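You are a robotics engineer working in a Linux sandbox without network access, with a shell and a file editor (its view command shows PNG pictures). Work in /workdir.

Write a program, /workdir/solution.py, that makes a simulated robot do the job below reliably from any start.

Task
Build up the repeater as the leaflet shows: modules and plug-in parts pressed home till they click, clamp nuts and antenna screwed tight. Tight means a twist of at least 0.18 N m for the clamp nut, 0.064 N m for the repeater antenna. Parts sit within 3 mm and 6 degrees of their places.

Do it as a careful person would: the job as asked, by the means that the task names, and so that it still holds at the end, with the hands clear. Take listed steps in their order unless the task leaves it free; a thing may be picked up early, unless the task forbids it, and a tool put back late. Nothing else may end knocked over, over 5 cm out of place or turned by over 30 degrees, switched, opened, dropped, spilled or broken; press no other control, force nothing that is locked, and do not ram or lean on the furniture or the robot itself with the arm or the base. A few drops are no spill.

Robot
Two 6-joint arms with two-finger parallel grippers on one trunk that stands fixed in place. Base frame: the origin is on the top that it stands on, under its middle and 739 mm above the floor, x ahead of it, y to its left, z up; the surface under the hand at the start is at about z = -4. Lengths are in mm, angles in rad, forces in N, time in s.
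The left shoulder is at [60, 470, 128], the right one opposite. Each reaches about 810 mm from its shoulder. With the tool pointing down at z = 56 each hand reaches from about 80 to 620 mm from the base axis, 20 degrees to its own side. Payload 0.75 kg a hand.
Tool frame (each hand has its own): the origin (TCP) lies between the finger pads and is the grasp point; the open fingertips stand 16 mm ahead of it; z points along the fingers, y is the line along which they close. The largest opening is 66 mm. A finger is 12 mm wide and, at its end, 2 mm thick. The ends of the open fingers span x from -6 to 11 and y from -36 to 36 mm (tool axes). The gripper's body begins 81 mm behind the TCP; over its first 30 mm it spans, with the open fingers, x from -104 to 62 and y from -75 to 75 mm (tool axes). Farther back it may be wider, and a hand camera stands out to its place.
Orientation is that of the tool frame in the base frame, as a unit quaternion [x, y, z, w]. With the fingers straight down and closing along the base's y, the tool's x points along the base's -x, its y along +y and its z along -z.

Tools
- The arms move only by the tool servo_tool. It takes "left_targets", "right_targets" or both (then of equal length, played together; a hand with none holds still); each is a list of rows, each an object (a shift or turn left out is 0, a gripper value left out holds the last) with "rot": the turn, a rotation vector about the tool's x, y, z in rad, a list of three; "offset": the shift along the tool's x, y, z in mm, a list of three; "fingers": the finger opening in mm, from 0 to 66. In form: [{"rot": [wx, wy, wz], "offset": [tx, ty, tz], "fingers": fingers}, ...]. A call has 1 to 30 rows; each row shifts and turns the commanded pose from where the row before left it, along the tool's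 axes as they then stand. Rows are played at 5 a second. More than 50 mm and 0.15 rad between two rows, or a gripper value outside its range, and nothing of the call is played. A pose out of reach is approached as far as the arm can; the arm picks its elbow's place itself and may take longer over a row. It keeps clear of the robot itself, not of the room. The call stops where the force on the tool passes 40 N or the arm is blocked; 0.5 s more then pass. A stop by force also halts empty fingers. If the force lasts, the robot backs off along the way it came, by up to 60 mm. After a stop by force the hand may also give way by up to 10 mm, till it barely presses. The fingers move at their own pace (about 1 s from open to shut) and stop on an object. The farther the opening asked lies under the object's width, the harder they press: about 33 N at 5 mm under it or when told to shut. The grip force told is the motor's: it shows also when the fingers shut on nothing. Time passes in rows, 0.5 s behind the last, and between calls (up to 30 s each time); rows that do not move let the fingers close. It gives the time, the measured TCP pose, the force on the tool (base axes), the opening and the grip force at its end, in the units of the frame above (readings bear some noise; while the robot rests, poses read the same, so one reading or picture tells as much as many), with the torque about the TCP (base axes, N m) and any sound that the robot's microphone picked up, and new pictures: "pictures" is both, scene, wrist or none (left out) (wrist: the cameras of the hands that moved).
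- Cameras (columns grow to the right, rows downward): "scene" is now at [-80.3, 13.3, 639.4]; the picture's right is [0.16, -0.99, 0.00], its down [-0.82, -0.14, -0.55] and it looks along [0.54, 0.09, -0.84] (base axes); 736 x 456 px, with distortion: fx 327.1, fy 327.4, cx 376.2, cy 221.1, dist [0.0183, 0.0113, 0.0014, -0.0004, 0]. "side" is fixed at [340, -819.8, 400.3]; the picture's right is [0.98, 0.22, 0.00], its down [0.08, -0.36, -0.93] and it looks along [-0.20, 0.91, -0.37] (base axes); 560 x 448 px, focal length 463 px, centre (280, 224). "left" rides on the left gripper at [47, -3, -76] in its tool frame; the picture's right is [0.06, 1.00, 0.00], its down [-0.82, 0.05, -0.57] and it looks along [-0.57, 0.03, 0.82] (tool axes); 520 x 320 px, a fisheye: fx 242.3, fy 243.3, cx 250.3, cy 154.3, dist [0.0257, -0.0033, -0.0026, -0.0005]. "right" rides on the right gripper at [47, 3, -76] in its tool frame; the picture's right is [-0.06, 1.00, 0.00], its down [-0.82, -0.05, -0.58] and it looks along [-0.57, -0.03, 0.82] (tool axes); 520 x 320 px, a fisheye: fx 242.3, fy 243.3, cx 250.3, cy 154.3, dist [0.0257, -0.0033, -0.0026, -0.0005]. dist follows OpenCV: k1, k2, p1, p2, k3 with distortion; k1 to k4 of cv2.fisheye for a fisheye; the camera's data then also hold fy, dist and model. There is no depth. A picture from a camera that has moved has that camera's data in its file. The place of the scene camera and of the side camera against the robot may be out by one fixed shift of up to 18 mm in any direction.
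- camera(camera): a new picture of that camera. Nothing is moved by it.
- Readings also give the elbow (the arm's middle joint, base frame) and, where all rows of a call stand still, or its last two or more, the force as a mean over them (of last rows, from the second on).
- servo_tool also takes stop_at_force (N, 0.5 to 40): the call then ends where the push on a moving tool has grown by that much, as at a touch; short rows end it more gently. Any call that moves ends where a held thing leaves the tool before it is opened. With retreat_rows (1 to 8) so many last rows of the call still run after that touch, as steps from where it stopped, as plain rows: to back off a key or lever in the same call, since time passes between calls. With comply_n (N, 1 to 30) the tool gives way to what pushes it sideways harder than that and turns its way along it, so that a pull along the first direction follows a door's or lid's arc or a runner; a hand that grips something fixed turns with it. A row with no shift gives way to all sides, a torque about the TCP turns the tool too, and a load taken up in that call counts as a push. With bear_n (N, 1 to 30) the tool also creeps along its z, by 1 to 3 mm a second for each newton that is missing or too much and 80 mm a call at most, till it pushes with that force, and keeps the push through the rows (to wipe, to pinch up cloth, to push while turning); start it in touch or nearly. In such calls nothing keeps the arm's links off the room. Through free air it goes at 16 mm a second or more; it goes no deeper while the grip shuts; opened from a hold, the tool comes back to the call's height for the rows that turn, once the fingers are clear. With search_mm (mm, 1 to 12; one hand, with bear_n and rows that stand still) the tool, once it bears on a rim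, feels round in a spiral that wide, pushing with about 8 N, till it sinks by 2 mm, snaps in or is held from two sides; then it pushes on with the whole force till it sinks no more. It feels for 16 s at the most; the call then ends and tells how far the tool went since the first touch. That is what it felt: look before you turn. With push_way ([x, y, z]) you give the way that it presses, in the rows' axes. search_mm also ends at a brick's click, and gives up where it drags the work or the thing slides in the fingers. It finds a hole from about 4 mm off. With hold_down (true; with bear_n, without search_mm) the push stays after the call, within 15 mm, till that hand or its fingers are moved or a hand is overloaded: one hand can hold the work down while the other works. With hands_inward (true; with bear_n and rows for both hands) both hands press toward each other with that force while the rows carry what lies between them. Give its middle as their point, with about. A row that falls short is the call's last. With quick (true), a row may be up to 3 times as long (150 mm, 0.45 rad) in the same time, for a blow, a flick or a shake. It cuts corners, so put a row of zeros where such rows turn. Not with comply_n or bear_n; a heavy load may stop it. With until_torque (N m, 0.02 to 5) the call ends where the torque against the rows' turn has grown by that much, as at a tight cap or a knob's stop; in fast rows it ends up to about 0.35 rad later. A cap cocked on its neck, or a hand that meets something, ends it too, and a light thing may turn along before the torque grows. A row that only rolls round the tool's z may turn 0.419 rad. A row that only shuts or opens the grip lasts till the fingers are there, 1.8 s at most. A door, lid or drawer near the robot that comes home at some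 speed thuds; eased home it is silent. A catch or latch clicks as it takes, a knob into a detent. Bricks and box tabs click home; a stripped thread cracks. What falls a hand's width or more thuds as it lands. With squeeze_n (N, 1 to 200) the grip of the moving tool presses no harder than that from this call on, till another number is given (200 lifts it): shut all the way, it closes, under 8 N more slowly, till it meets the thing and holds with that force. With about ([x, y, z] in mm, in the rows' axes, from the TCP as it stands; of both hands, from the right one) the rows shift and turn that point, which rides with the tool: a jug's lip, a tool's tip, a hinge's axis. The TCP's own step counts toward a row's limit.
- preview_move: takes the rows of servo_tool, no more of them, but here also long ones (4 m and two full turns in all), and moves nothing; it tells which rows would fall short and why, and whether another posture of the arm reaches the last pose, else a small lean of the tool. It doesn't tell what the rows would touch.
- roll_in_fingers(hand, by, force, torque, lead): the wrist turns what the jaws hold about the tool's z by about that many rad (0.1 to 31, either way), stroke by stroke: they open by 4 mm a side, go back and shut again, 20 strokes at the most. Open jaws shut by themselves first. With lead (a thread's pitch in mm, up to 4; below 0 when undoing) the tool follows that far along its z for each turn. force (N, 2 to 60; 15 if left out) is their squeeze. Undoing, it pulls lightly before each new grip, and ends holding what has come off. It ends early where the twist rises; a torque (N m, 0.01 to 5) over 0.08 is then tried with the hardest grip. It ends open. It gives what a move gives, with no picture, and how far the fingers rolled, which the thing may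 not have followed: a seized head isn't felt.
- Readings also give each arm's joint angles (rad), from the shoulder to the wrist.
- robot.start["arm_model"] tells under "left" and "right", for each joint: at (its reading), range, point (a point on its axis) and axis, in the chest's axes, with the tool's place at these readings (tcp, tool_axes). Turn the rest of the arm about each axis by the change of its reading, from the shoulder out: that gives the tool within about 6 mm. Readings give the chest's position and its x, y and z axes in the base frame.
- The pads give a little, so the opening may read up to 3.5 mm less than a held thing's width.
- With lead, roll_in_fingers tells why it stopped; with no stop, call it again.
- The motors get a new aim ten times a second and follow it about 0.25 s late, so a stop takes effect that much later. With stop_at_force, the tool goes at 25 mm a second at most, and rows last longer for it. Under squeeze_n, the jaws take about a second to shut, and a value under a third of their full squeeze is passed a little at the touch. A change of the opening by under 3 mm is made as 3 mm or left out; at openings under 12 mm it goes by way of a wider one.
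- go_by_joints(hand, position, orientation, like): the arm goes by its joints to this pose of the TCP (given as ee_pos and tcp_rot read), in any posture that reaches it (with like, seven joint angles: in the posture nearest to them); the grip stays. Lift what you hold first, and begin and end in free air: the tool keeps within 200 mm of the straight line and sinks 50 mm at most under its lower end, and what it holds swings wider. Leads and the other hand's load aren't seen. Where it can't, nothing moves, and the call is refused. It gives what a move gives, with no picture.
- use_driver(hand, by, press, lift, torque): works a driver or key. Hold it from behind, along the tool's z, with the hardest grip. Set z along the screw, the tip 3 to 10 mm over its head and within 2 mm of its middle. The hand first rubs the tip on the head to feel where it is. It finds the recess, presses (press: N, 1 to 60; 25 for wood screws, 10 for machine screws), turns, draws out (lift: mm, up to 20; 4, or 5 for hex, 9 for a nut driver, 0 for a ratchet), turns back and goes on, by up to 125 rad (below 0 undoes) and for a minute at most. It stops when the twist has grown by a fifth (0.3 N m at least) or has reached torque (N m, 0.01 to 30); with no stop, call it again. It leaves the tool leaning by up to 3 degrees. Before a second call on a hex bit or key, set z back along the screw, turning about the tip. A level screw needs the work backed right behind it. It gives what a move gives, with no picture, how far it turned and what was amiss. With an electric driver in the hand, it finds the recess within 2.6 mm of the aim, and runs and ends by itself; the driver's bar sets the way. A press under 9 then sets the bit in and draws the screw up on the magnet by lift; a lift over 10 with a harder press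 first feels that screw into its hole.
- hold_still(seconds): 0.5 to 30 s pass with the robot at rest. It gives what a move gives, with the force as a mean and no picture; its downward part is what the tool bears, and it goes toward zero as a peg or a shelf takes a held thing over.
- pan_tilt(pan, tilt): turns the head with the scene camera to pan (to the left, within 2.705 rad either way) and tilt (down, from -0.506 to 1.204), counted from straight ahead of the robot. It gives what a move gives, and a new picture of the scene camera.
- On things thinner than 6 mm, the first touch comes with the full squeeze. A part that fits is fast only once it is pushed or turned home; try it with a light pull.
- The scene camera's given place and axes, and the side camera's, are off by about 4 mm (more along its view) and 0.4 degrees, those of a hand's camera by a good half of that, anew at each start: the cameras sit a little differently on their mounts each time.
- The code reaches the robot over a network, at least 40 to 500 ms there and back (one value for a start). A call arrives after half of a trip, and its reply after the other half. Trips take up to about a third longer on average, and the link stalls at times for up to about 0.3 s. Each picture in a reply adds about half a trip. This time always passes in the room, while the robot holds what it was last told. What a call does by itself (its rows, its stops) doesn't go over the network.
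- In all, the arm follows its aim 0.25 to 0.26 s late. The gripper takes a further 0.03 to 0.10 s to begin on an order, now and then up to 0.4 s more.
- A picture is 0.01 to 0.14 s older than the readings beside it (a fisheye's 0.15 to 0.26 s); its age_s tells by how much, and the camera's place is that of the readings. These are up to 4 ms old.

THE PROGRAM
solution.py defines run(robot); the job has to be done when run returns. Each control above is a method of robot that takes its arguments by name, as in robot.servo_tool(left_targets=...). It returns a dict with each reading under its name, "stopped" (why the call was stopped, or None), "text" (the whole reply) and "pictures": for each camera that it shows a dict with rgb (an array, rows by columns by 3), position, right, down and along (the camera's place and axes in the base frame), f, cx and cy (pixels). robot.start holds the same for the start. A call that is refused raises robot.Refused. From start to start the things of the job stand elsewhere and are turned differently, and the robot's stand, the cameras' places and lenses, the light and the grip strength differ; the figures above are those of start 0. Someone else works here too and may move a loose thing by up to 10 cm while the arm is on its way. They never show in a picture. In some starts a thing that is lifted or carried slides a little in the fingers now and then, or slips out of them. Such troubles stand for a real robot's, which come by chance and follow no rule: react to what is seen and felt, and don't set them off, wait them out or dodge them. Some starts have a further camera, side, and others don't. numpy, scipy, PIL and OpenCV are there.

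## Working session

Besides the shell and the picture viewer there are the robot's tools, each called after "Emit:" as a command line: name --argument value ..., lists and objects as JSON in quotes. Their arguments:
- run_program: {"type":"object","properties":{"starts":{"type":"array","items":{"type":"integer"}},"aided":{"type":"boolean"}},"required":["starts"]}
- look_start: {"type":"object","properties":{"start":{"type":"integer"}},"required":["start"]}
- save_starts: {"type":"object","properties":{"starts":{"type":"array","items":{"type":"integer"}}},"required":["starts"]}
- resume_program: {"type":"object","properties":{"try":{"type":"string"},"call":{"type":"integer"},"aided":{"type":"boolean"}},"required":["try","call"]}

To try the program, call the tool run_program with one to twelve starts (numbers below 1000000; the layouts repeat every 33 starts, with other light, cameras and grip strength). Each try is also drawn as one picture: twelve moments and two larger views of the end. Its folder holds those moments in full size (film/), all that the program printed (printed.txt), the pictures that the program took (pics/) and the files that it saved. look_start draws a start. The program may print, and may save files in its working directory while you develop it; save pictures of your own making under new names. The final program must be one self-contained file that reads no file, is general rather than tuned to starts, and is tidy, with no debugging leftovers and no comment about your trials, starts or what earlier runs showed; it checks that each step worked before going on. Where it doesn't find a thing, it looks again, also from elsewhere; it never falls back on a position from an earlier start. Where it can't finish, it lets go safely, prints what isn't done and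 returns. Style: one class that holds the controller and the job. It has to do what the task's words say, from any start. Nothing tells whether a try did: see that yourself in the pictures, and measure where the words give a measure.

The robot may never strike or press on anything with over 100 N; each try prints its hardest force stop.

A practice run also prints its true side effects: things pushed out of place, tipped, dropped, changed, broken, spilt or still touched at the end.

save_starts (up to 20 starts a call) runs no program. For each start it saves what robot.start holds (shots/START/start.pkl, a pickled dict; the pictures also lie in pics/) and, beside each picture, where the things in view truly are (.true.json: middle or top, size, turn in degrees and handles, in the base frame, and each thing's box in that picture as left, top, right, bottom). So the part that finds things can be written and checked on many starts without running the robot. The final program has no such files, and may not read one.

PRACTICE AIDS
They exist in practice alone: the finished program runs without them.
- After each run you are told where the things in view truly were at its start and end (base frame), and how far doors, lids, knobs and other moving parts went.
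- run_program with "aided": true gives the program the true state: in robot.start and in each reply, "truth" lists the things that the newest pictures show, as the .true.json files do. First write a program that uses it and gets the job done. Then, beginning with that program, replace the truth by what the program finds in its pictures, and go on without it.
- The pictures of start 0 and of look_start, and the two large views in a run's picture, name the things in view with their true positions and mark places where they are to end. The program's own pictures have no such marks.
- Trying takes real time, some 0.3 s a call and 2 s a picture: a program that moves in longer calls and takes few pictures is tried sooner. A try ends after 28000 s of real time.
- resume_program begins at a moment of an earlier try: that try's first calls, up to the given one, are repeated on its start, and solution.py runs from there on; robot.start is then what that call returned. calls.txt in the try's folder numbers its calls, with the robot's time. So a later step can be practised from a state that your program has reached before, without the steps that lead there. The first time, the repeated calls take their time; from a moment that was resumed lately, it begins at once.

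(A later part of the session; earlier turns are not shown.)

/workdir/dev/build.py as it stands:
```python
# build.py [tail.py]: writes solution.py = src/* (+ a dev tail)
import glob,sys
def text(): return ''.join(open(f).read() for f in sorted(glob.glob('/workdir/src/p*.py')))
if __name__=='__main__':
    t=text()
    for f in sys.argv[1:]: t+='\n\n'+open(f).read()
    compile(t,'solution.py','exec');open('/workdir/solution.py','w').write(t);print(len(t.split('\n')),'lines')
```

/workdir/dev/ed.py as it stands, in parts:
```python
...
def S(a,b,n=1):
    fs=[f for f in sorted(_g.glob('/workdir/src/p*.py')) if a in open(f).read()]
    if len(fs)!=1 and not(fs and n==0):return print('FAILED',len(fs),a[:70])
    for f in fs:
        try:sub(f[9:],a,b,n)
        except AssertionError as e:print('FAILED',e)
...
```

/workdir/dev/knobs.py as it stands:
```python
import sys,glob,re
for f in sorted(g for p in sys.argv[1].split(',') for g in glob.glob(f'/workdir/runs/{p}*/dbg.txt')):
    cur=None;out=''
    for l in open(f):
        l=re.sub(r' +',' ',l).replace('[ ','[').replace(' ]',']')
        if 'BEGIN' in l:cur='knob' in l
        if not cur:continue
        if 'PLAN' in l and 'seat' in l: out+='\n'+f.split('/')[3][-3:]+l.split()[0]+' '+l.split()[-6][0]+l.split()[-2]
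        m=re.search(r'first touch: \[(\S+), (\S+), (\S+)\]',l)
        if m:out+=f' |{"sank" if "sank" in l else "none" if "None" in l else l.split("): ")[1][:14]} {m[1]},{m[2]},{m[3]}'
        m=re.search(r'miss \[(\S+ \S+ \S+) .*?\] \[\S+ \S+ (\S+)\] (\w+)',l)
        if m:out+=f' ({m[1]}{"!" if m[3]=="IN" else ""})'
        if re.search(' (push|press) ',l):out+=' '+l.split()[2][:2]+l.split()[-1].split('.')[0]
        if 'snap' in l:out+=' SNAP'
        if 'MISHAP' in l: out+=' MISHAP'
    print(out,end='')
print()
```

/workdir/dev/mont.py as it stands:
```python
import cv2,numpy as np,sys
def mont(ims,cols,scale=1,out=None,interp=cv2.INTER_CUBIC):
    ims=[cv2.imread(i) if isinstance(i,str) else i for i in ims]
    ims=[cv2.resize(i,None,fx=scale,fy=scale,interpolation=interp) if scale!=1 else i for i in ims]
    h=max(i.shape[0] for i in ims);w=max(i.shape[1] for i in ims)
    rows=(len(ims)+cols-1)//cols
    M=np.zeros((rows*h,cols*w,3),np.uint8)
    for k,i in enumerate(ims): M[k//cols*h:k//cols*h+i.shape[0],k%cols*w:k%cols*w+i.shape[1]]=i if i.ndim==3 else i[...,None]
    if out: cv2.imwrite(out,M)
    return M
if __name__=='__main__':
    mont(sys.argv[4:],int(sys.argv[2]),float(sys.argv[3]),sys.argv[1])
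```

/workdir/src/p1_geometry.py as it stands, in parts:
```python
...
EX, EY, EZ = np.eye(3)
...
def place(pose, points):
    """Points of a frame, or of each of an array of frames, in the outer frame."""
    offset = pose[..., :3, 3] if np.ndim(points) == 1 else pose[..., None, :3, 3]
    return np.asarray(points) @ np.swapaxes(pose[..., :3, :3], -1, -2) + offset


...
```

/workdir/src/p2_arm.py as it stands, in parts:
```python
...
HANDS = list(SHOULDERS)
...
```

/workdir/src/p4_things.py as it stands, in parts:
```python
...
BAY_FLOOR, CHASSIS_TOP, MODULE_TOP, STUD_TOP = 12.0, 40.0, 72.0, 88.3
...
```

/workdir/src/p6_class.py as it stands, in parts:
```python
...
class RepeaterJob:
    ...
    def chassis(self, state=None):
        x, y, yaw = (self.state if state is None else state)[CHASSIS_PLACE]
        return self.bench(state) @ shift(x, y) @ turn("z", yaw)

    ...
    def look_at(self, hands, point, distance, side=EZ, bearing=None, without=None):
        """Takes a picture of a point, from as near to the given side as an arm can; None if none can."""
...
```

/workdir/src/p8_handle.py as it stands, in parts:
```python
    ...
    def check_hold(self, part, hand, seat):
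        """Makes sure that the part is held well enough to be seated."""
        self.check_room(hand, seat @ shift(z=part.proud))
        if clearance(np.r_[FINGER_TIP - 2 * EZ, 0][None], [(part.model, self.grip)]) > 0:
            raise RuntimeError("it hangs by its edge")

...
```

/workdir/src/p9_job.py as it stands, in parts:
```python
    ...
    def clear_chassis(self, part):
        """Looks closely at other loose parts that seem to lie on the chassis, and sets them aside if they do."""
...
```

```bash
cd /workdir/dev; cat > e_20.py <<'EOF'
from ed import *
S('''        for _ in range(14):
            self.check_hold(part, hand, seat)''','''        # A knob that has missed its shaft may have tipped in the fingers unseen, so it is gripped anew.
        for _ in range(1 if part.kind == "knob" else 14):
            self.check_hold(part, hand, seat)''')
S('ruled_out=[], blocked=[], misses=0, presses=0)','ruled_out=[], blocked=[], misses=0, presses=0, attempts=0)')
S('''        if not self.clicked:
            self.clear_chassis(part)
''','''        part.attempts += 1
        if not self.clicked:
            # Close views show too little of the chassis to tell whether a mishap has shifted it.
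            if part.attempts > 1:
                self.look_at(HANDS, place(self.chassis(), MODULE_TOP * EZ), 250)
            self.clear_chassis(part)
''')
EOF
python e_20.py; cd ..; python dev/knobs.py 036,037,038 | head -50; grep -n "MODULE_TOP" src/p4_things.py | head -3
```

```text
369#700 r-7>-7 |sank -0.2,1.6,-8.8 (-0.5 0.5 1.1!) pu17 SNAP pu17
372#627 r-7>-7 |none 0.3,-0.3,-0.3 (-1.4 1.2 -0.7!) pu9 pu15 SNAP pu18
373#673 r-15>-15 |sank 0.7,2.5,-9.5 (-2. 2.2 -1.1!) SNAP pu15
379#662 r15>15 |sank -0.4,-0.4,-1.2 SNAP (-0.5 -0. -1.3!)
382#695 l-22>-22 |sank -3.0,-0.1,-9.2 (0.3 -1.8 -0.2!) pu15 pu23 SNAP pu28
383#659 l-15>-15 |none -0.8,0.8,0.0 (-0. 0.8 0.4!) SNAP pu15
389#684 l-1>0 |none -0.5,-1.3,-1.6 (2.6 0. 6.8) |sank -1.9,0.6,-2.6 (0.3 -2.8 4.) |sank 0.8,3.1,-8.7 (0.2 2.3 -3.5!) pu17 pu25 pu28 (-0.2 2.5 -3.6!) pr11 pr16 SNAP pr20
390#655 r0>0 |sank -0.4,-5.5,-3.3 (7.6 3.1 5.1) |sank 0.9,-3.1,-4.6 (0.8 1.6 2.9!) pu15 pu21 pu27 pu27 pu32 (0.9 1.1 3.9) MISHAP
390#693 l-23>-22 |sank -1.8,-0.9,-9.3 (0.6 -1.7 0.7!) pu12 SNAP pu18
392#640 l-15>-15 |none -0.3,-0.2,-0.1 (0.2 0.2 1.!) SNAP pu17
393#647 r-23>-22 |none -0.1,-1.4,-0.3 (-1.8 2.3 -0.1!) SNAP pu17
394#665 l-0>0 |none -0.5,-0.1,-0.1 (-0.1 1.2 -0.6!) pu17 SNAP pu20
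395#672 r-15>-15 |sank -0.2,0.0,-7.9 (-0.8 1.5 -0.1!) pu16 SNAP pu20
398#709 r7>7 |sank -1.6,-0.5,-9.1 (-0.8 -1. 0.1!) SNAP pu9
399#684 r-15>-15 MISHAP
399#691 r-15>-15 |sank 1.2,2.0,-8.8 (-1.5 2.1 -1.1!) pu13 SNAP pu20
401#654 r-15>-15 |sank -1.9,-0.2,-9.0 (-0.6 0.6 0.8!) SNAP pu12
407#624 r-7>-7 |sank 1.0,1.6,-8.7 (-2. 1.2 -1.2!) pu16 pu14 SNAP pu17
409#634 l-23>-22 |sank -2.2,2.3,-9.0 (-0.5 -0.3 2.3!) SNAP pu13
410#649 r-22>-22 |sank 0.6,0.5,-8.0 (-0.4 1.1 0.4!) pu15 pu16 SNAP pu20
411#641 r-7>-7 |sank 1.6,1.5,-8.9 (-0.4 0.8 0.4!) pu15 SNAP pu11
413#656 r-15>-15 |none 1.7,1.6,-0.7 (-1.6 2. -1.1!) SNAP pu6
419#658 r-23>-22 |sank 0.7,-0.1,-8.1 (-1.7 2.7 -0.5!) pu11 pu12 SNAP pu14
420#714 l-22>-22 |sank -2.4,-1.0,-7.8 (0.2 -2.4 0.5!) pu14 pu19 pu28 pu38 (-0.1 -3. -1.4!) pr6 pr10 SNAP pr16
421#683 r-22>-22 |none -0.7,-0.5,-0.4 (-1.9 1.9 -0.2!) pu16 SNAP pu22 MISHAP MISHAP MISHAP
424#839 r-38>52 |sank 0.4,0.3,-0.2 (-0.2 1.8 -1.7!) pu16 pu22 (-0.7 1.7 -1.9!) MISHAP pr10 pr17 pr19 SNAP pr26
429#754 l-0>0 |sank 2.3,-1.4,-9.4 (-0.6 1.4 -0.3!) SNAP pu13
430#724 r38>38 |the force on t 0.1,0.5,-0.3 (-1. 0.1 -0.8!) pu15 SNAP pu29
432#671 r-15>-15 |sank 1.0,0.9,-8.9 (-1. 1.4 -0.4!) pu10 pu18 SNAP pu20
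433#683 r-22>-22 |sank 0.4,2.1,-9.0 (-1.7 2. -1.!) pu12 pu13 SNAP pu18
436#643 r-15>-15 |sank -0.3,0.9,-5.2 (-1.2 1.3 3.4) |none 1.9,1.6,-3.3 (-1.8 2.4 -1.9!) pu18 SNAP pu20
437#697 l-0>0 |sank 0.3,0.0,-8.0 (0.3 1.4 0.4!) pu15 SNAP pu21
441#614 r-7>-7 |sank -0.4,-0.1,-7.9 (0.3 1. 1.1!) pu17 SNAP pu21
447#628 r-22>-22 |none 1.7,0.2,-0.9 (-1.5 2.3 -0.6!) pu15 SNAP pu26
450#692 r-0>0 |none -0.2,0.2,-0.1 (0.1 2. -0.1!) pu17 pu16 SNAP pu22
451#739 r-7>-7 |none 0.7,-0.1,-0.7 (-0.2 0.6 1.8!) SNAP pu17
453#679 r45>45 |sank -0.3,0.1,-2.7 (-2.8 -0.6 1.2!) pu17 pu25 (-2.4 -0.6 1.4!) pr9 pr10 pr16 SNAP pr21
457#704 r-45>45 |none -0.1,-0.9,-0.8 (0.5 2.2 -2.6!) pu14 SNAP pu20
10:BAY_FLOOR, CHASSIS_TOP, MODULE_TOP, STUD_TOP = 12.0, 40.0, 72.0, 88.3
24:        pieces += [disc(at(x, POST_Y, MODULE_TOP + 0.3), 14.1, "light"),
25:                   solid((x - 6, POST_Y - 6, 0), (x + 6, POST_Y + 6, MODULE_TOP)),
```

```bash
cd /workdir; python dev/build.py; python dev/lint.py | grep -v "unused local"; cp solution.py final_053.py; diff final_048.py final_053.py; grep -n -i "truth\|open(\|pickle\|import " solution.py
```

```text
2286 lines
unused top run
longest line 132
727c727
<         ruled_out=[], blocked=[], misses=0, presses=0)
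---
>         ruled_out=[], blocked=[], misses=0, presses=0, attempts=0)
1735a1736,1738
>         if part.kind == "nut":
>             # Only from behind does the camera see enough of the modules to tell where the stud is.
>             last += 0.75 * (1 - part.twins[:, None, 1, :3] @ grasps.poses[:, :3, 0].T)
1991c1994,1995
<         for _ in range(14):
---
>         # A knob that has missed its shaft may have tipped in the fingers unseen, so it is gripped anew.
>         for _ in range(1 if part.kind == "knob" else 14):
2228a2233
>         part.attempts += 1
2229a2235,2237
>             # Close views show too little of the chassis to tell whether a mishap has shifted it.
>             if part.attempts > 1:
>                 self.look_at(HANDS, place(self.chassis(), MODULE_TOP * EZ), 250)
7:import itertools
8:from types import SimpleNamespace as Record
10:import cv2
11:import numpy as np
12:from scipy import ndimage
13:from scipy.sparse import csgraph
14:from scipy.spatial.transform import Rotation
```

Emit:
run_program --starts '[551,552,553,554,555,556,557,558,559,560,561,562]'

```text
start 551: the program ran to its end; ended at 2018 s after 752 calls; force stops 0; side effects: none; picture: runs/053_start551/film.png
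truly, at the start (base frame, mm): clamp bar middle [222.0, 164.0, 17.0], turned -81.0 degrees; power module middle [595.0, 421.0, 16.0], turned -126.0 degrees; receiver module middle [262.0, 534.0, 16.0], turned 80.0 degrees; control module middle [117.0, 270.0, 16.0], turned 180.0 degrees; transmitter module middle [441.0, 335.0, 16.0], turned 166.0 degrees; orange link plug middle [45.0, -128.0, 6.0], turned 17.0 degrees; white link plug middle [178.0, -193.0, 6.0], turned 49.0 degrees; black link plug middle [119.0, 50.0, 6.0], turned 9.0 degrees; purple channel crystal middle [520.0, -364.0, 5.0], turned -9.0 degrees; teal channel crystal middle [112.0, -259.0, 5.0], turned 179.0 degrees; pink channel crystal middle [359.0, -70.0, 5.0], turned -4.0 degrees; brown channel crystal middle [610.0, -209.0, 5.0], turned -156.0 degrees; blade fuse middle [215.0, -59.0, 4.0], turned -4.0 degrees; blade fuse middle [190.0, -385.0, 4.0], turned -146.0 degrees; plan key middle [258.0, -300.0, 31.0], turned -93.0 degrees; squelch knob middle [474.0, -382.0, 9.0], turned -50.0 degrees
truly, at the end (base frame, mm): clamp bar middle [392.0, 84.0, 76.0], turned -93.0 degrees; power module middle [351.0, 164.0, 41.0], turned -93.0 degrees; receiver module middle [349.0, 112.0, 41.0], turned -93.0 degrees; control module middle [346.0, 60.0, 46.0], turned -93.0 degrees; transmitter module middle [343.0, 8.0, 42.0], turned -93.0 degrees; orange link plug middle [302.0, 140.0, 77.0], turned 87.0 degrees; white link plug middle [299.0, 88.0, 77.0], turned 88.0 degrees; black link plug middle [297.0, 36.0, 77.0], turned 88.0 degrees; purple channel crystal middle [333.0, 113.0, 80.0], turned 87.0 degrees; teal channel crystal middle [363.0, 111.0, 79.0], turned 87.0 degrees; pink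 channel crystal middle [327.0, 9.0, 80.0], turned 88.0 degrees; brown channel crystal middle [357.0, 7.0, 80.0], turned 87.0 degrees; blade fuse middle [365.0, 163.0, 77.0], turned 88.0 degrees; blade fuse middle [335.0, 164.0, 77.0], turned 87.0 degrees; plan key middle [330.0, 61.0, 85.0], turned -91.0 degrees; squelch knob middle [360.0, 59.0, 81.0], turned -132.0 degrees
The repeater is built up.

start 552: the program ran to its end; ended at 2372 s after 870 calls; force stops 0; side effects: none; picture: runs/053_start552/film.png
truly, at the start (base frame, mm): clamp bar middle [252.0, 185.0, 17.0], turned -93.0 degrees; power module middle [455.0, 568.0, 16.0], turned 14.0 degrees; receiver module middle [431.0, 425.0, 16.0], turned -54.0 degrees; control module middle [323.0, 597.0, 16.0], turned -3.0 degrees; transmitter module middle [284.0, 458.0, 16.0], turned 96.0 degrees; orange link plug middle [138.0, -41.0, 6.0], turned 128.0 degrees; white link plug middle [469.0, 30.0, 6.0], turned -14.0 degrees; black link plug middle [503.0, -60.0, 6.0], turned -3.0 degrees; purple channel crystal middle [117.0, -226.0, 5.0], turned -90.0 degrees; teal channel crystal middle [483.0, 121.0, 5.0], turned 128.0 degrees; pink channel crystal middle [239.0, -87.0, 5.0], turned 173.0 degrees; brown channel crystal middle [176.0, 68.0, 5.0], turned -176.0 degrees; blade fuse middle [206.0, -200.0, 4.0], turned 135.0 degrees; blade fuse middle [502.0, -223.0, 4.0], turned -1.0 degrees; plan key middle [275.0, -191.0, 31.0], turned -94.0 degrees; squelch knob middle [526.0, -149.0, 9.0], turned -157.0 degrees
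truly, at the end (base frame, mm): clamp bar middle [420.0, 188.0, 76.0], turned 85.0 degrees; power module middle [381.0, 270.0, 41.0], turned -94.0 degrees; receiver module middle [377.0, 218.0, 41.0], turned -94.0 degrees; control module middle [373.0, 166.0, 47.0], turned -94.0 degrees; transmitter module middle [369.0, 115.0, 42.0], turned -94.0 degrees; orange link plug middle [331.0, 248.0, 77.0], turned 86.0 degrees; white link plug middle [327.0, 196.0, 77.0], turned 86.0 degrees; black link plug middle [323.0, 144.0, 77.0], turned 85.0 degrees; purple channel crystal middle [361.0, 220.0, 80.0], turned 85.0 degrees; teal channel crystal middle [391.0, 217.0, 80.0], turned 85.0 degrees; pink channel crystal middle [353.0, 116.0, 80.0], turned 86.0 degrees; brown channel crystal middle [383.0, 114.0, 80.0], turned 86.0 degrees; blade fuse middle [395.0, 269.0, 78.0], turned 86.0 degrees; blade fuse middle [365.0, 272.0, 78.0], turned 86.0 degrees; plan key middle [357.0, 168.0, 85.0], turned -94.0 degrees; squelch knob middle [387.0, 166.0, 81.0], turned 150.0 degrees
squelch knob, attempt 1: it does not go in
The repeater is built up.

start 553: the program ran to its end; ended at 1975 s after 807 calls; force stops 1, the hardest at 40 N; side effects: none; picture: runs/053_start553/film.png
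truly, at the start (base frame, mm): clamp bar middle [250.0, 100.0, 8.0], turned -93.0 degrees; power module middle [633.0, 358.0, 7.0], turned 79.0 degrees; receiver module middle [433.0, 283.0, 21.0], turned -81.0 degrees; control module middle [388.0, 418.0, 7.0], turned -167.0 degrees; transmitter module middle [268.0, 301.0, 7.0], turned 103.0 degrees; orange link plug middle [534.0, -235.0, -3.0], turned -162.0 degrees; white link plug middle [93.0, 14.0, -3.0], turned -40.0 degrees; black link plug middle [170.0, 99.0, -3.0], turned 138.0 degrees; purple channel crystal middle [346.0, -95.0, 5.0], turned -7.0 degrees; teal channel crystal middle [346.0, -82.0, -3.0], turned 175.0 degrees; pink channel crystal middle [550.0, -357.0, -3.0], turned -5.0 degrees; brown channel crystal middle [483.0, -51.0, -3.0], turned -9.0 degrees; blade fuse middle [160.0, -47.0, -4.0], turned 148.0 degrees; blade fuse middle [492.0, 22.0, -4.0], turned 17.0 degrees; plan key middle [268.0, -314.0, 22.0], turned -96.0 degrees; squelch knob middle [487.0, -315.0, 0.0], turned -141.0 degrees
truly, at the end (base frame, mm): clamp bar middle [424.0, 61.0, 68.0], turned -96.0 degrees; power module middle [387.0, 144.0, 33.0], turned -96.0 degrees; receiver module middle [381.0, 93.0, 33.0], turned -96.0 degrees; control module middle [376.0, 41.0, 38.0], turned -96.0 degrees; transmitter module middle [370.0, -11.0, 33.0], turned -96.0 degrees; orange link plug middle [336.0, 123.0, 68.0], turned 84.0 degrees; white link plug middle [331.0, 72.0, 68.0], turned 84.0 degrees; black link plug middle [325.0, 20.0, 68.0], turned 83.0 degrees; purple channel crystal middle [365.0, 94.0, 71.0], turned -96.0 degrees; teal channel crystal middle [395.0, 91.0, 71.0], turned 83.0 degrees; pink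 channel crystal middle [354.0, -9.0, 71.0], turned 84.0 degrees; brown channel crystal middle [384.0, -12.0, 71.0], turned 85.0 degrees; blade fuse middle [371.0, 146.0, 69.0], turned 83.0 degrees; blade fuse middle [401.0, 143.0, 69.0], turned 84.0 degrees; plan key middle [360.0, 42.0, 76.0], turned -97.0 degrees; squelch knob middle [390.0, 39.0, 72.0], turned 18.0 degrees
right clamp nut, attempt 1: stopped in row 4 (right hand): the force on the tool passed its limit at 40 N (the readings are from after the stop); the commanded pose is now the measured one
The repeater is built up.

start 554: the program ran to its end; ended at 2123 s after 813 calls; force stops 0; side effects: none; picture: runs/053_start554/film.png
truly, at the start (base frame, mm): clamp bar middle [226.0, 142.0, 9.0], turned -88.0 degrees; power module middle [394.0, 379.0, 8.0], turned 8.0 degrees; receiver module middle [186.0, 358.0, 8.0], turned 123.0 degrees; control module middle [546.0, 431.0, 8.0], turned -172.0 degrees; transmitter module middle [347.0, 546.0, 8.0], turned 89.0 degrees; orange link plug middle [521.0, -157.0, -2.0], turned 24.0 degrees; white link plug middle [557.0, -255.0, -2.0], turned -11.0 degrees; black link plug middle [146.0, -92.0, -2.0], turned 23.0 degrees; purple channel crystal middle [286.0, -19.0, -2.0], turned 66.0 degrees; teal channel crystal middle [160.0, 28.0, -2.0], turned -140.0 degrees; pink channel crystal middle [473.0, -102.0, -2.0], turned 40.0 degrees; brown channel crystal middle [492.0, -260.0, -2.0], turned -23.0 degrees; blade fuse middle [87.0, -192.0, -3.0], turned -90.0 degrees; blade fuse middle [460.0, -53.0, -3.0], turned -93.0 degrees; plan key middle [251.0, -244.0, 23.0], turned -93.0 degrees; squelch knob middle [168.0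, -30.0, 1.0], turned 103.0 degrees
truly, at the end (base frame, mm): clamp bar middle [386.0, 140.0, 69.0], turned -93.0 degrees; power module middle [345.0, 220.0, 34.0], turned -93.0 degrees; receiver module middle [342.0, 168.0, 34.0], turned -93.0 degrees; control module middle [340.0, 116.0, 39.0], turned -93.0 degrees; transmitter module middle [337.0, 64.0, 34.0], turned -93.0 degrees; orange link plug middle [296.0, 196.0, 70.0], turned 86.0 degrees; white link plug middle [293.0, 144.0, 70.0], turned 86.0 degrees; black link plug middle [291.0, 92.0, 70.0], turned 87.0 degrees; purple channel crystal middle [327.0, 169.0, 72.0], turned 86.0 degrees; teal channel crystal middle [356.0, 167.0, 72.0], turned 87.0 degrees; pink channel crystal middle [321.0, 65.0, 73.0], turned 87.0 degrees; brown channel crystal middle [351.0, 63.0, 73.0], turned 87.0 degrees; blade fuse middle [329.0, 220.0, 70.0], turned 87.0 degrees; blade fuse middle [359.0, 219.0, 71.0], turned -93.0 degrees; plan key middle [324.0, 117.0, 77.0], turned 86.0 degrees; squelch knob middle [354.0, 115.0, 73.0], turned 173.0 degrees
orange link, attempt 1: it is not where it was
rear fuse, attempt 1: it has slid too far in the fingers
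The repeater is built up.

start 555: the program ran to its end; ended at 1877 s after 743 calls; force stops 0; side effects: none; picture: runs/053_start555/film.png
truly, at the start (base frame, mm): clamp bar middle [218.0, 23.0, 12.0], turned -91.0 degrees; power module middle [229.0, 352.0, 11.0], turned -65.0 degrees; receiver module middle [85.0, 210.0, 11.0], turned -88.0 degrees; control module middle [401.0, 488.0, 11.0], turned -62.0 degrees; transmitter module middle [398.0, 305.0, 11.0], turned -60.0 degrees; orange link plug middle [133.0, -85.0, 1.0], turned 141.0 degrees; white link plug middle [533.0, -272.0, 1.0], turned -82.0 degrees; black link plug middle [221.0, -171.0, 1.0], turned -54.0 degrees; purple channel crystal middle [458.0, -98.0, 0.0], turned -46.0 degrees; teal channel crystal middle [132.0, -25.0, 0.0], turned 13.0 degrees; pink channel crystal middle [106.0, -300.0, 0.0], turned -57.0 degrees; brown channel crystal middle [122.0, -222.0, 0.0], turned 9.0 degrees; blade fuse middle [293.0, -151.0, -1.0], turned 7.0 degrees; blade fuse middle [215.0, -404.0, -1.0], turned -34.0 degrees; plan key middle [283.0, -379.0, 26.0], turned -88.0 degrees; squelch knob middle [521.0, -348.0, 4.0], turned -115.0 degrees
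truly, at the end (base frame, mm): clamp bar middle [385.0, 15.0, 72.0], turned -89.0 degrees; power module middle [337.0, 91.0, 37.0], turned -88.0 degrees; receiver module middle [339.0, 39.0, 37.0], turned -88.0 degrees; control module middle [340.0, -13.0, 42.0], turned -88.0 degrees; transmitter module middle [342.0, -64.0, 37.0], turned -88.0 degrees; orange link plug middle [290.0, 64.0, 72.0], turned 91.0 degrees; white link plug middle [291.0, 12.0, 72.0], turned 93.0 degrees; black link plug middle [293.0, -40.0, 72.0], turned 92.0 degrees; purple channel crystal middle [323.0, 39.0, 75.0], turned 92.0 degrees; teal channel crystal middle [353.0, 40.0, 75.0], turned 92.0 degrees; pink channel crystal middle [326.0, -65.0, 75.0], turned 92.0 degrees; brown channel crystal middle [356.0, -64.0, 75.0], turned 92.0 degrees; blade fuse middle [321.0, 91.0, 73.0], turned 93.0 degrees; blade fuse middle [351.0, 92.0, 73.0], turned 91.0 degrees; plan key middle [324.0, -13.0, 80.0], turned -89.0 degrees; squelch knob middle [354.0, -12.0, 76.0], turned -105.0 degrees
The repeater is built up.

start 556: the program ran to its end; ended at 2018 s after 855 calls; force stops 0; side effects: none; picture: runs/053_start556/film.png
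truly, at the start (base frame, mm): clamp bar middle [203.0, 83.0, 15.0], turned -89.0 degrees; power module middle [360.0, 607.0, 14.0], turned -47.0 degrees; receiver module middle [99.0, 113.0, 14.0], turned 7.0 degrees; control module middle [420.0, 368.0, 14.0], turned -87.0 degrees; transmitter module middle [258.0, 307.0, 14.0], turned 28.0 degrees; orange link plug middle [130.0, -231.0, 4.0], turned 125.0 degrees; white link plug middle [167.0, -326.0, 4.0], turned 128.0 degrees; black link plug middle [456.0, 47.0, 4.0], turned 52.0 degrees; purple channel crystal middle [137.0, -25.0, 3.0], turned 8.0 degrees; teal channel crystal middle [236.0, 96.0, 3.0], turned 23.0 degrees; pink channel crystal middle [217.0, -182.0, 3.0], turned -37.0 degrees; brown channel crystal middle [531.0, -206.0, 3.0], turned -100.0 degrees; blade fuse middle [236.0, -8.0, 2.0], turned 48.0 degrees; blade fuse middle [215.0, -93.0, 2.0], turned -77.0 degrees; plan key middle [272.0, -307.0, 29.0], turned -89.0 degrees; squelch knob middle [319.0, -392.0, 8.0], turned -4.0 degrees
truly, at the end (base frame, mm): clamp bar middle [383.0, 85.0, 75.0], turned -90.0 degrees; power module middle [337.0, 162.0, 40.0], turned -90.0 degrees; receiver module middle [338.0, 110.0, 40.0], turned -90.0 degrees; control module middle [338.0, 58.0, 45.0], turned -89.0 degrees; transmitter module middle [339.0, 6.0, 40.0], turned -89.0 degrees; orange link plug middle [290.0, 136.0, 75.0], turned 90.0 degrees; white link plug middle [290.0, 83.0, 75.0], turned 91.0 degrees; black link plug middle [290.0, 31.0, 75.0], turned 90.0 degrees; purple channel crystal middle [322.0, 110.0, 78.0], turned 92.0 degrees; teal channel crystal middle [352.0, 110.0, 78.0], turned 90.0 degrees; pink channel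 crystal middle [323.0, 6.0, 78.0], turned 91.0 degrees; brown channel crystal middle [353.0, 6.0, 78.0], turned 90.0 degrees; blade fuse middle [321.0, 162.0, 76.0], turned 89.0 degrees; blade fuse middle [351.0, 162.0, 76.0], turned 91.0 degrees; plan key middle [322.0, 57.0, 83.0], turned -89.0 degrees; squelch knob middle [352.0, 58.0, 79.0], turned -150.0 degrees
The repeater is built up.

start 557: the program ran to its end; ended at 1932 s after 770 calls; force stops 0; side effects: none; picture: runs/053_start557/film.png
truly, at the start (base frame, mm): clamp bar middle [179.0, 129.0, 14.0], turned -93.0 degrees; power module middle [74.0, 141.0, 13.0], turned 148.0 degrees; receiver module middle [295.0, 410.0, 13.0], turned 2.0 degrees; control module middle [341.0, 598.0, 13.0], turned -145.0 degrees; transmitter module middle [447.0, 435.0, 13.0], turned -14.0 degrees; orange link plug middle [197.0, -198.0, 3.0], turned 97.0 degrees; white link plug middle [531.0, -300.0, 3.0], turned 16.0 degrees; black link plug middle [130.0, -207.0, 3.0], turned 139.0 degrees; purple channel crystal middle [206.0, -47.0, 3.0], turned -64.0 degrees; teal channel crystal middle [598.0, -181.0, 3.0], turned -11.0 degrees; pink channel crystal middle [222.0, 84.0, 3.0], turned -160.0 degrees; brown channel crystal middle [223.0, -15.0, 3.0], turned 2.0 degrees; blade fuse middle [138.0, -38.0, 2.0], turned 82.0 degrees; blade fuse middle [424.0, 128.0, 2.0], turned 81.0 degrees; plan key middle [252.0, -276.0, 28.0], turned -90.0 degrees; squelch knob middle [273.0, -97.0, 24.0], turned -161.0 degrees
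truly, at the end (base frame, mm): clamp bar middle [367.0, 114.0, 74.0], turned -90.0 degrees; power module middle [320.0, 192.0, 39.0], turned -90.0 degrees; receiver module middle [320.0, 140.0, 39.0], turned -90.0 degrees; control module middle [321.0, 88.0, 44.0], turned -90.0 degrees; transmitter module middle [321.0, 36.0, 39.0], turned -90.0 degrees; orange link plug middle [272.0, 166.0, 75.0], turned 90.0 degrees; white link plug middle [273.0, 114.0, 75.0], turned 91.0 degrees; black link plug middle [273.0, 62.0, 75.0], turned 91.0 degrees; purple channel crystal middle [305.0, 140.0, 77.0], turned 90.0 degrees; teal channel crystal middle [335.0, 140.0, 77.0], turned 90.0 degrees; pink channel crystal middle [305.0, 36.0, 78.0], turned 91.0 degrees; brown channel crystal middle [335.0, 36.0, 78.0], turned 90.0 degrees; blade fuse middle [304.0, 192.0, 75.0], turned -89.0 degrees; blade fuse middle [334.0, 193.0, 75.0], turned 90.0 degrees; plan key middle [305.0, 88.0, 83.0], turned 90.0 degrees; squelch knob middle [335.0, 88.0, 78.0], turned -156.0 degrees
squelch knob, attempt 1: it does not go in
The repeater is built up.

start 558: the program ran to its end; ended at 2013 s after 761 calls; force stops 0; side effects: none; picture: runs/053_start558/film.png
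truly, at the start (base frame, mm): clamp bar middle [210.0, 76.0, 12.0], turned -115.0 degrees; power module middle [417.0, 370.0, 25.0], turned -112.0 degrees; receiver module middle [282.0, 279.0, 11.0], turned 82.0 degrees; control module middle [553.0, 403.0, 11.0], turned -12.0 degrees; transmitter module middle [260.0, 401.0, 11.0], turned 121.0 degrees; orange link plug middle [211.0, -88.0, 1.0], turned 153.0 degrees; white link plug middle [666.0, -248.0, 1.0], turned 171.0 degrees; black link plug middle [574.0, -343.0, 1.0], turned -13.0 degrees; purple channel crystal middle [476.0, 70.0, 1.0], turned -6.0 degrees; teal channel crystal middle [194.0, -262.0, 1.0], turned -72.0 degrees; pink channel crystal middle [93.0, -111.0, 1.0], turned -105.0 degrees; brown channel crystal middle [554.0, -265.0, 1.0], turned -24.0 degrees; blade fuse middle [502.0, -368.0, 0.0], turned 100.0 degrees; blade fuse middle [310.0, -367.0, 0.0], turned -75.0 degrees; plan key middle [273.0, -299.0, 26.0], turned -93.0 degrees; squelch knob middle [489.0, -173.0, 4.0], turned 124.0 degrees
truly, at the end (base frame, mm): clamp bar middle [411.0, 83.0, 72.0], turned 87.0 degrees; power module middle [371.0, 163.0, 37.0], turned -94.0 degrees; receiver module middle [368.0, 112.0, 37.0], turned -93.0 degrees; control module middle [365.0, 60.0, 42.0], turned -94.0 degrees; transmitter module middle [361.0, 8.0, 37.0], turned -93.0 degrees; orange link plug middle [321.0, 141.0, 72.0], turned 86.0 degrees; white link plug middle [318.0, 89.0, 72.0], turned 86.0 degrees; black link plug middle [315.0, 37.0, 72.0], turned 87.0 degrees; purple channel crystal middle [352.0, 113.0, 75.0], turned 86.0 degrees; teal channel crystal middle [382.0, 111.0, 75.0], turned 86.0 degrees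; pink channel crystal middle [345.0, 9.0, 75.0], turned 86.0 degrees; brown channel crystal middle [375.0, 7.0, 75.0], turned 86.0 degrees; blade fuse middle [385.0, 163.0, 74.0], turned 86.0 degrees; blade fuse middle [355.0, 164.0, 73.0], turned 87.0 degrees; plan key middle [349.0, 60.0, 80.0], turned -94.0 degrees; squelch knob middle [379.0, 59.0, 76.0], turned 151.0 degrees
The repeater is built up.

start 559: the program ran to its end; ended at 1964 s after 775 calls; force stops 0; side effects: none; picture: runs/053_start559/film.png
truly, at the start (base frame, mm): clamp bar middle [135.0, 179.0, 12.0], turned -75.0 degrees; power module middle [379.0, 478.0, 11.0], turned 135.0 degrees; receiver module middle [266.0, 382.0, 11.0], turned -169.0 degrees; control module middle [218.0, 657.0, 11.0], turned 170.0 degrees; transmitter module middle [35.0, 222.0, 11.0], turned -155.0 degrees; orange link plug middle [537.0, -144.0, 1.0], turned 54.0 degrees; white link plug middle [382.0, -293.0, 1.0], turned 3.0 degrees; black link plug middle [223.0, -300.0, 1.0], turned -83.0 degrees; purple channel crystal middle [301.0, -294.0, 0.0], turned -72.0 degrees; teal channel crystal middle [399.0, 288.0, 0.0], turned 162.0 degrees; pink channel crystal middle [87.0, -152.0, 0.0], turned -90.0 degrees; brown channel crystal middle [481.0, -89.0, 0.0], turned -96.0 degrees; blade fuse middle [189.0, 240.0, -1.0], turned -77.0 degrees; blade fuse middle [213.0, -106.0, -1.0], turned 69.0 degrees; plan key middle [274.0, -237.0, 26.0], turned -83.0 degrees; squelch knob middle [119.0, 19.0, 4.0], turned -13.0 degrees
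truly, at the end (base frame, mm): clamp bar middle [345.0, 162.0, 71.0], turned -84.0 degrees; power module middle [290.0, 235.0, 36.0], turned -84.0 degrees; receiver module middle [296.0, 184.0, 36.0], turned -84.0 degrees; control module middle [302.0, 132.0, 42.0], turned -83.0 degrees; transmitter module middle [308.0, 80.0, 37.0], turned -83.0 degrees; orange link plug middle [245.0, 204.0, 72.0], turned 96.0 degrees; white link plug middle [251.0, 153.0, 72.0], turned 96.0 degrees; black link plug middle [257.0, 101.0, 72.0], turned 97.0 degrees; purple channel crystal middle [280.0, 182.0, 75.0], turned -84.0 degrees; teal channel crystal middle [310.0, 185.0, 75.0], turned 96.0 degrees; pink channel crystal middle [292.0, 79.0, 75.0], turned 97.0 degrees; brown channel crystal middle [322.0, 82.0, 75.0], turned 97.0 degrees; blade fuse middle [274.0, 234.0, 73.0], turned -84.0 degrees; blade fuse middle [304.0, 237.0, 73.0], turned 96.0 degrees; plan key middle [286.0, 130.0, 80.0], turned -84.0 degrees; squelch knob middle [316.0, 134.0, 76.0], turned 35.0 degrees
The repeater is built up.

start 560: the program ran to its end; ended at 1816 s after 742 calls; force stops 0; side effects: none; picture: runs/053_start560/film.png
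truly, at the start (base frame, mm): clamp bar middle [261.0, 80.0, 16.0], turned -82.0 degrees; power module middle [156.0, 256.0, 15.0], turned 23.0 degrees; receiver module middle [285.0, 265.0, 29.0], turned -91.0 degrees; control module middle [432.0, 366.0, 15.0], turned 60.0 degrees; transmitter module middle [280.0, 530.0, 15.0], turned -59.0 degrees; orange link plug middle [164.0, -288.0, 5.0], turned -96.0 degrees; white link plug middle [273.0, -230.0, 5.0], turned -91.0 degrees; black link plug middle [195.0, -197.0, 5.0], turned -115.0 degrees; purple channel crystal middle [216.0, -49.0, 4.0], turned 78.0 degrees; teal channel crystal middle [667.0, -240.0, 4.0], turned 98.0 degrees; pink channel crystal middle [561.0, -202.0, 4.0], turned 167.0 degrees; brown channel crystal middle [310.0, -135.0, 4.0], turned -82.0 degrees; blade fuse middle [260.0, -101.0, 3.0], turned 78.0 degrees; blade fuse middle [489.0, 48.0, 3.0], turned -90.0 degrees; plan key middle [337.0, -354.0, 30.0], turned -85.0 degrees; squelch knob middle [252.0, -354.0, 8.0], turned 48.0 degrees
truly, at the end (base frame, mm): clamp bar middle [421.0, 43.0, 75.0], turned -86.0 degrees; power module middle [369.0, 118.0, 40.0], turned -85.0 degrees; receiver module middle [373.0, 66.0, 40.0], turned -85.0 degrees; control module middle [378.0, 14.0, 45.0], turned -86.0 degrees; transmitter module middle [382.0, -38.0, 41.0], turned -85.0 degrees; orange link plug middle [324.0, 88.0, 76.0], turned 95.0 degrees; white link plug middle [328.0, 36.0, 76.0], turned 95.0 degrees; black link plug middle [332.0, -15.0, 76.0], turned 95.0 degrees; purple channel crystal middle [357.0, 65.0, 78.0], turned 95.0 degrees; teal channel crystal middle [387.0, 67.0, 78.0], turned 95.0 degrees; pink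 channel crystal middle [366.0, -39.0, 79.0], turned 95.0 degrees; brown channel crystal middle [396.0, -36.0, 79.0], turned 94.0 degrees; blade fuse middle [353.0, 117.0, 78.0], turned 94.0 degrees; blade fuse middle [383.0, 119.0, 77.0], turned 93.0 degrees; plan key middle [361.0, 13.0, 84.0], turned -87.0 degrees; squelch knob middle [392.0, 15.0, 80.0], turned 115.0 degrees
The repeater is built up.

start 561: the program ran to its end; ended at 2324 s after 862 calls; force stops 0; side effects: none; picture: runs/053_start561/film.png
truly, at the start (base frame, mm): clamp bar middle [161.0, 145.0, 17.0], turned -85.0 degrees; power module middle [397.0, 431.0, 16.0], turned -105.0 degrees; receiver module middle [53.0, 224.0, 16.0], turned -87.0 degrees; control module middle [349.0, 658.0, 16.0], turned -66.0 degrees; transmitter module middle [250.0, 441.0, 16.0], turned 163.0 degrees; orange link plug middle [68.0, -215.0, 6.0], turned -21.0 degrees; white link plug middle [44.0, 114.0, 6.0], turned 87.0 degrees; black link plug middle [518.0, -197.0, 6.0], turned -178.0 degrees; purple channel crystal middle [196.0, -341.0, 5.0], turned 0.0 degrees; teal channel crystal middle [156.0, -282.0, 5.0], turned 41.0 degrees; pink channel crystal middle [445.0, -99.0, 5.0], turned 82.0 degrees; brown channel crystal middle [174.0, -83.0, 5.0], turned 15.0 degrees; blade fuse middle [404.0, 89.0, 4.0], turned 170.0 degrees; blade fuse middle [280.0, -305.0, 4.0], turned -114.0 degrees; plan key middle [222.0, -251.0, 31.0], turned -89.0 degrees; squelch knob middle [161.0, -22.0, 9.0], turned -41.0 degrees
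truly, at the end (base frame, mm): clamp bar middle [332.0, 141.0, 77.0], turned -89.0 degrees; power module middle [286.0, 218.0, 42.0], turned -89.0 degrees; receiver module middle [287.0, 166.0, 42.0], turned -89.0 degrees; control module middle [288.0, 114.0, 47.0], turned -89.0 degrees; transmitter module middle [288.0, 62.0, 42.0], turned -89.0 degrees; orange link plug middle [239.0, 192.0, 77.0], turned 90.0 degrees; white link plug middle [239.0, 140.0, 77.0], turned 90.0 degrees; black link plug middle [240.0, 88.0, 77.0], turned -90.0 degrees; purple channel crystal middle [271.0, 166.0, 80.0], turned -89.0 degrees; teal channel crystal middle [301.0, 167.0, 80.0], turned 91.0 degrees; pink channel crystal middle [272.0, 62.0, 80.0], turned 91.0 degrees; brown channel crystal middle [302.0, 63.0, 80.0], turned 90.0 degrees; blade fuse middle [270.0, 218.0, 78.0], turned -89.0 degrees; blade fuse middle [300.0, 218.0, 78.0], turned 90.0 degrees; plan key middle [272.0, 114.0, 85.0], turned -90.0 degrees; squelch knob middle [302.0, 115.0, 81.0], turned -175.0 degrees
black link, attempt 1: it does not stand in its seat
The repeater is built up.

start 562: the program ran to its end; ended at 2465 s after 927 calls; force stops 1, the hardest at 40 N; side effects: none; picture: runs/053_start562/film.png
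truly, at the start (base frame, mm): clamp bar middle [186.0, 216.0, 15.0], turned -72.0 degrees; power module middle [382.0, 532.0, 14.0], turned -4.0 degrees; receiver module middle [100.0, 240.0, 14.0], turned -174.0 degrees; control module middle [142.0, 660.0, 14.0], turned 168.0 degrees; transmitter module middle [209.0, 478.0, 14.0], turned -170.0 degrees; orange link plug middle [95.0, -58.0, 4.0], turned 165.0 degrees; white link plug middle [366.0, -244.0, 4.0], turned -155.0 degrees; black link plug middle [429.0, -244.0, 4.0], turned -148.0 degrees; purple channel crystal middle [199.0, 34.0, 4.0], turned 49.0 degrees; teal channel crystal middle [531.0, -47.0, 4.0], turned -37.0 degrees; pink channel crystal middle [449.0, 66.0, 4.0], turned 61.0 degrees; brown channel crystal middle [47.0, 93.0, 4.0], turned -49.0 degrees; blade fuse middle [478.0, -64.0, 3.0], turned 118.0 degrees; blade fuse middle [202.0, -55.0, 3.0], turned -26.0 degrees; plan key middle [284.0, -192.0, 29.0], turned -85.0 degrees; squelch knob middle [528.0, -105.0, 7.0], turned -96.0 degrees
truly, at the end (base frame, mm): clamp bar middle [364.0, 207.0, 75.0], turned -85.0 degrees; power module middle [312.0, 280.0, 40.0], turned -85.0 degrees; receiver module middle [317.0, 229.0, 40.0], turned -85.0 degrees; control module middle [321.0, 177.0, 45.0], turned -85.0 degrees; transmitter module middle [326.0, 125.0, 40.0], turned -85.0 degrees; orange link plug middle [266.0, 251.0, 75.0], turned 95.0 degrees; white link plug middle [271.0, 199.0, 75.0], turned 94.0 degrees; black link plug middle [276.0, 147.0, 75.0], turned 95.0 degrees; purple channel crystal middle [301.0, 227.0, 78.0], turned 95.0 degrees; teal channel crystal middle [331.0, 230.0, 78.0], turned 95.0 degrees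; pink channel crystal middle [310.0, 124.0, 78.0], turned 95.0 degrees; brown channel crystal middle [340.0, 126.0, 78.0], turned 94.0 degrees; blade fuse middle [296.0, 279.0, 76.0], turned -85.0 degrees; blade fuse middle [326.0, 281.0, 76.0], turned 95.0 degrees; plan key middle [305.0, 176.0, 83.0], turned -84.0 degrees; squelch knob middle [335.0, 178.0, 79.0], turned -120.0 degrees
receiver module, attempt 1: it does not stand in its seat
control module, attempt 1: stopped in row 6 (left hand): the held thing left the tool; the commanded pose is now the measured one
The repeater is built up.
```

```bash
cd /workdir; cmp solution.py final_053.py && echo same; cd dev; python ends.py 053; cat ends.py | head -30
```

```text
same
# ends.py BATCH: last wrist picture of each run (after screwing the antenna)
import sys,glob,os,cv2,numpy as np
from mont import mont
T=[]
for r in sorted(glob.glob(f'/workdir/runs/{sys.argv[1]}_*')):
    f=max(glob.glob(r+'/pics/*.png'),key=lambda f:int(os.path.basename(f).split('_')[0])) if len(sys.argv)>2 else sorted(glob.glob(r+'/film/*'))[11]
    im=cv2.imread(f)
    if len(sys.argv)<3:
        h=cv2.cvtColor(im,cv2.COLOR_BGR2HSV);m=np.float32((h[...,1]>110)&(h[...,2]>50));m[:,int(m.shape[1]*.68):]=0
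        y,x=np.unravel_index(cv2.blur(m,(110,60)).argmax(),m.shape);im=cv2.resize(im[max(y-55,0):y+55,max(x-85,0):x+90],None,fx=2,fy=2,interpolation=cv2.INTER_CUBIC)
    else:im=cv2.resize(im,None,fx=.67,fy=.67,interpolation=cv2.INTER_AREA)
    im=np.uint8(255*(im/255)**.75);cv2.putText(im,r[-3:],(3,14),0,.5,(0,255,255),1);T.append(im)
mont(T,4,out='/workdir/v/a.png')
```

View /workdir/v/a.png

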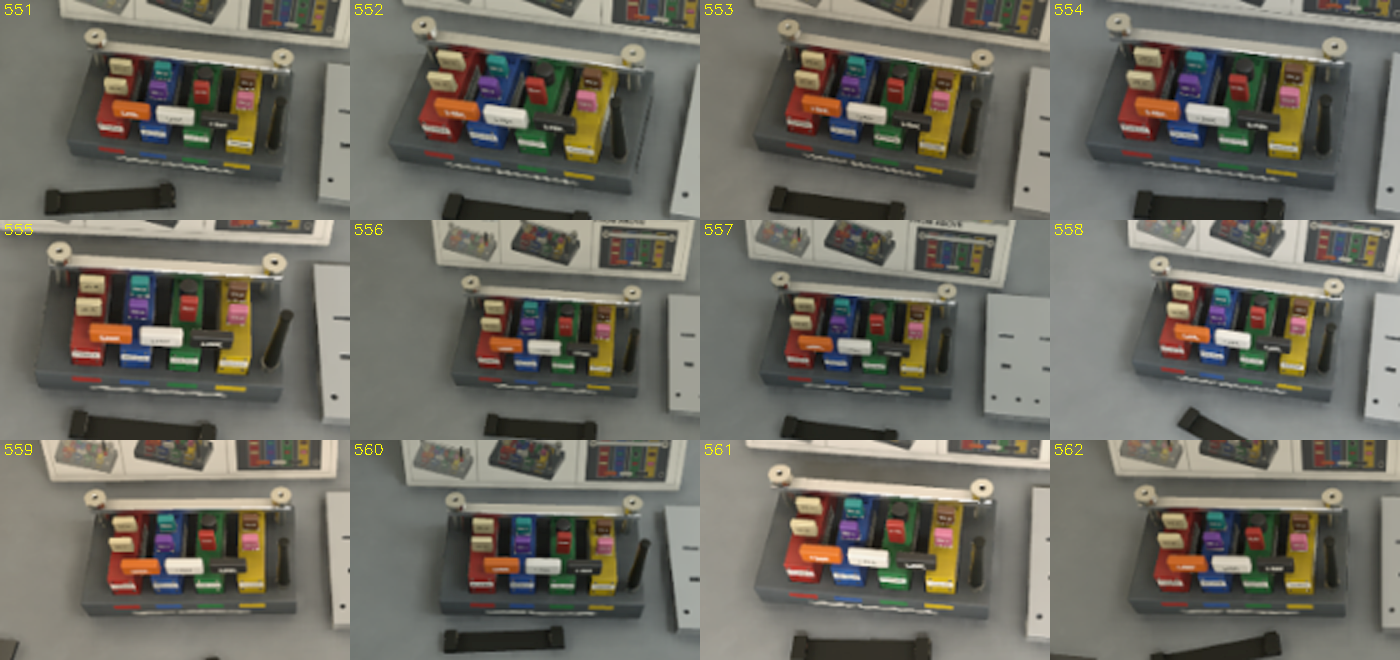

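```bash
cd /workdir/runs; ls 053_start553; for s in 553 562; do echo == $s; grep -n -i "force on the tool\|stopped" 053_start$s/calls.txt | cut -c1-220 | grep -v torque | head; done; head -5 053_start553/calls.txt | cut -c1-250; cat ../dev/rp.py | head -60; cat ../dev/rl.sh
```

```text
calls.txt
film
film.png
pics
printed.txt
solution.py
== 553
== 562
1 1.7 s go_by_joints
2 7.7 s servo_tool
3 8.5 s go_by_joints
4 13.0 s servo_tool
5 17.2 s servo_tool
# rp.py RUN last_pic [N:kind[:k] ...]: re-executes a final-build run offline, serving its pictures in order; logs to /tmp/rp_START/dbg.txt
# N:stop:k / N:left:k = the k-th move after picture N is stopped (left: the part is gone); N:miss = fingers shut on nothing; N:noclick
import os,sys
os.environ.setdefault('OPENBLAS_NUM_THREADS','1');sys.path.insert(0,'/workdir/dev')
import glob,build
RUN,LAST=sys.argv[1],int(sys.argv[2]);INJ={int(a.split(':')[0]):a.split(':')[1:] for a in sys.argv[3:]}
exec(compile(build.text() if os.environ.get('SRC') else open(f'/workdir/runs/{RUN}/solution.py').read(),f'/workdir/runs/{RUN}/solution.py','exec'))
exec(open('/workdir/dev/spy.py').read())
out=f'/tmp/rp_{RUN[-3:]}';os.makedirs(out,exist_ok=True);os.chdir(out)
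P=sorted((int(os.path.basename(f).split('_')[0]),os.path.basename(f)[:-4].split('_')[1],f) for f in glob.glob(f'/workdir/runs/{RUN}/pics/*.png'));P=[p for p in P if p[0]]
def frame(name):
    f=sys._getframe()
    while f and not(f.f_code.co_name==name and 'self' in f.f_locals):f=f.f_back
    return f.f_locals if f else None
class Fake:
    class Refused(Exception):pass
    def __init__(s):
        s.start=s.last=pickle.load(open(f'/workdir/shots/{RUN.split("start")[1]}/start.pkl','rb'));s.n=0;s.k=0;s.out=open('dbg.txt','w')
    def say(s,*a):print(f'#{s.n} 0',*a,file=s.out,flush=True)
    def pose(s,r,hand,T):r[hand+'_ee_pos']=T[:3,3];r[hand+'_tcp_rot']=Rotation.from_matrix(T[:3,:3]).as_quat()
    def serve(s,r,cam):
        s.n,c,f=P.pop(0);s.k=0
        if c!=cam:s.say('DIVERGED',cam,c);os._exit(0)
        if s.n>LAST:os._exit(0)
        r['pictures']={c:loadpic(f)}
        if c in HANDS:s.pose(r,c,make_view(r['pictures'][c]).pose@inverse(M0[c]))
    def go_by_joints(s,**k):return dict(s.last,stopped=None,text='')
    def pan_tilt(s,**k):r=dict(s.last,stopped=None,text='');s.serve(r,'scene');return r
    def servo_tool(s,**k):
        j=SPY.job;hand='left' if 'left_targets' in k else 'right';rows=k[hand+'_targets'];r=s.last=dict(s.last,stopped=None,text='');s.k+=1;inj=INJ.get(s.n,[''])
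        s.pose(r,hand,tool_at(hand,j.goals[hand]-j.state[ZEROS[hand]]))
        if 'fingers' in rows[0]:
            w=rows[0]['fingers']
            if w==0 and frame('pick') and inj[0]!='miss':w=frame('pick')['move'].width-1
            if w==0 and frame('stroke'):w=frame('stroke')['part'].grasps.widths[0]
            r[hand+'_grip_width']=w
        if inj[0] in('stop','left') and s.k==int(inj[1]):
            r['stopped']='injected'
            if inj[0]=='left':r[hand+'_grip_width']=0
            return r
        if frame('push_home') and not frame('check_ends') and inj[0]!='noclick':r['text']='heard: snap'
        if frame('sink'):s.pose(r,hand,tool_at(hand,joints_for(hand,frame('sink')['pose'])-j.state[ZEROS[hand]]))
        if 'until_torque' in k and frame('screw')['count']>6:r['stopped']='torque'
        if k.get('pictures')=='wrist':
            goal=r[hand+'_ee_pos'];s.serve(r,hand)
            while frame('approach') and norm(goal-r[hand+'_ee_pos'])>25:
                s.say('SKIPPED');j.reading=r;j.register(j.last_view(hand));s.serve(r,hand)
        return r
j=SPY.job=RepeaterJob(Fake());M0={h:inverse(j.read_pose(h))@make_view(j.reading['pictures'][h]).pose for h in HANDS};j.build()
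#!/bin/bash
# rl.sh START FROM TO [regex]: log of an offline replay
awk -F'[# ]' -v a=$2 -v b=$3 '$2>=a && $2<=b' /tmp/rp_$1/dbg.txt | grep -E "${4:-.}" | sed 's/  */ /g;s/\[ /[/g;s/ \]/]/g;s/\.0\([],]\)/\1/g;s/\([^0-9]\)0\.\([0-9]\)/\1.\2/g;s/^\(#[0-9]*\) 0/\1/;s/, /,/g' | cut -c1-${W:-150}
```

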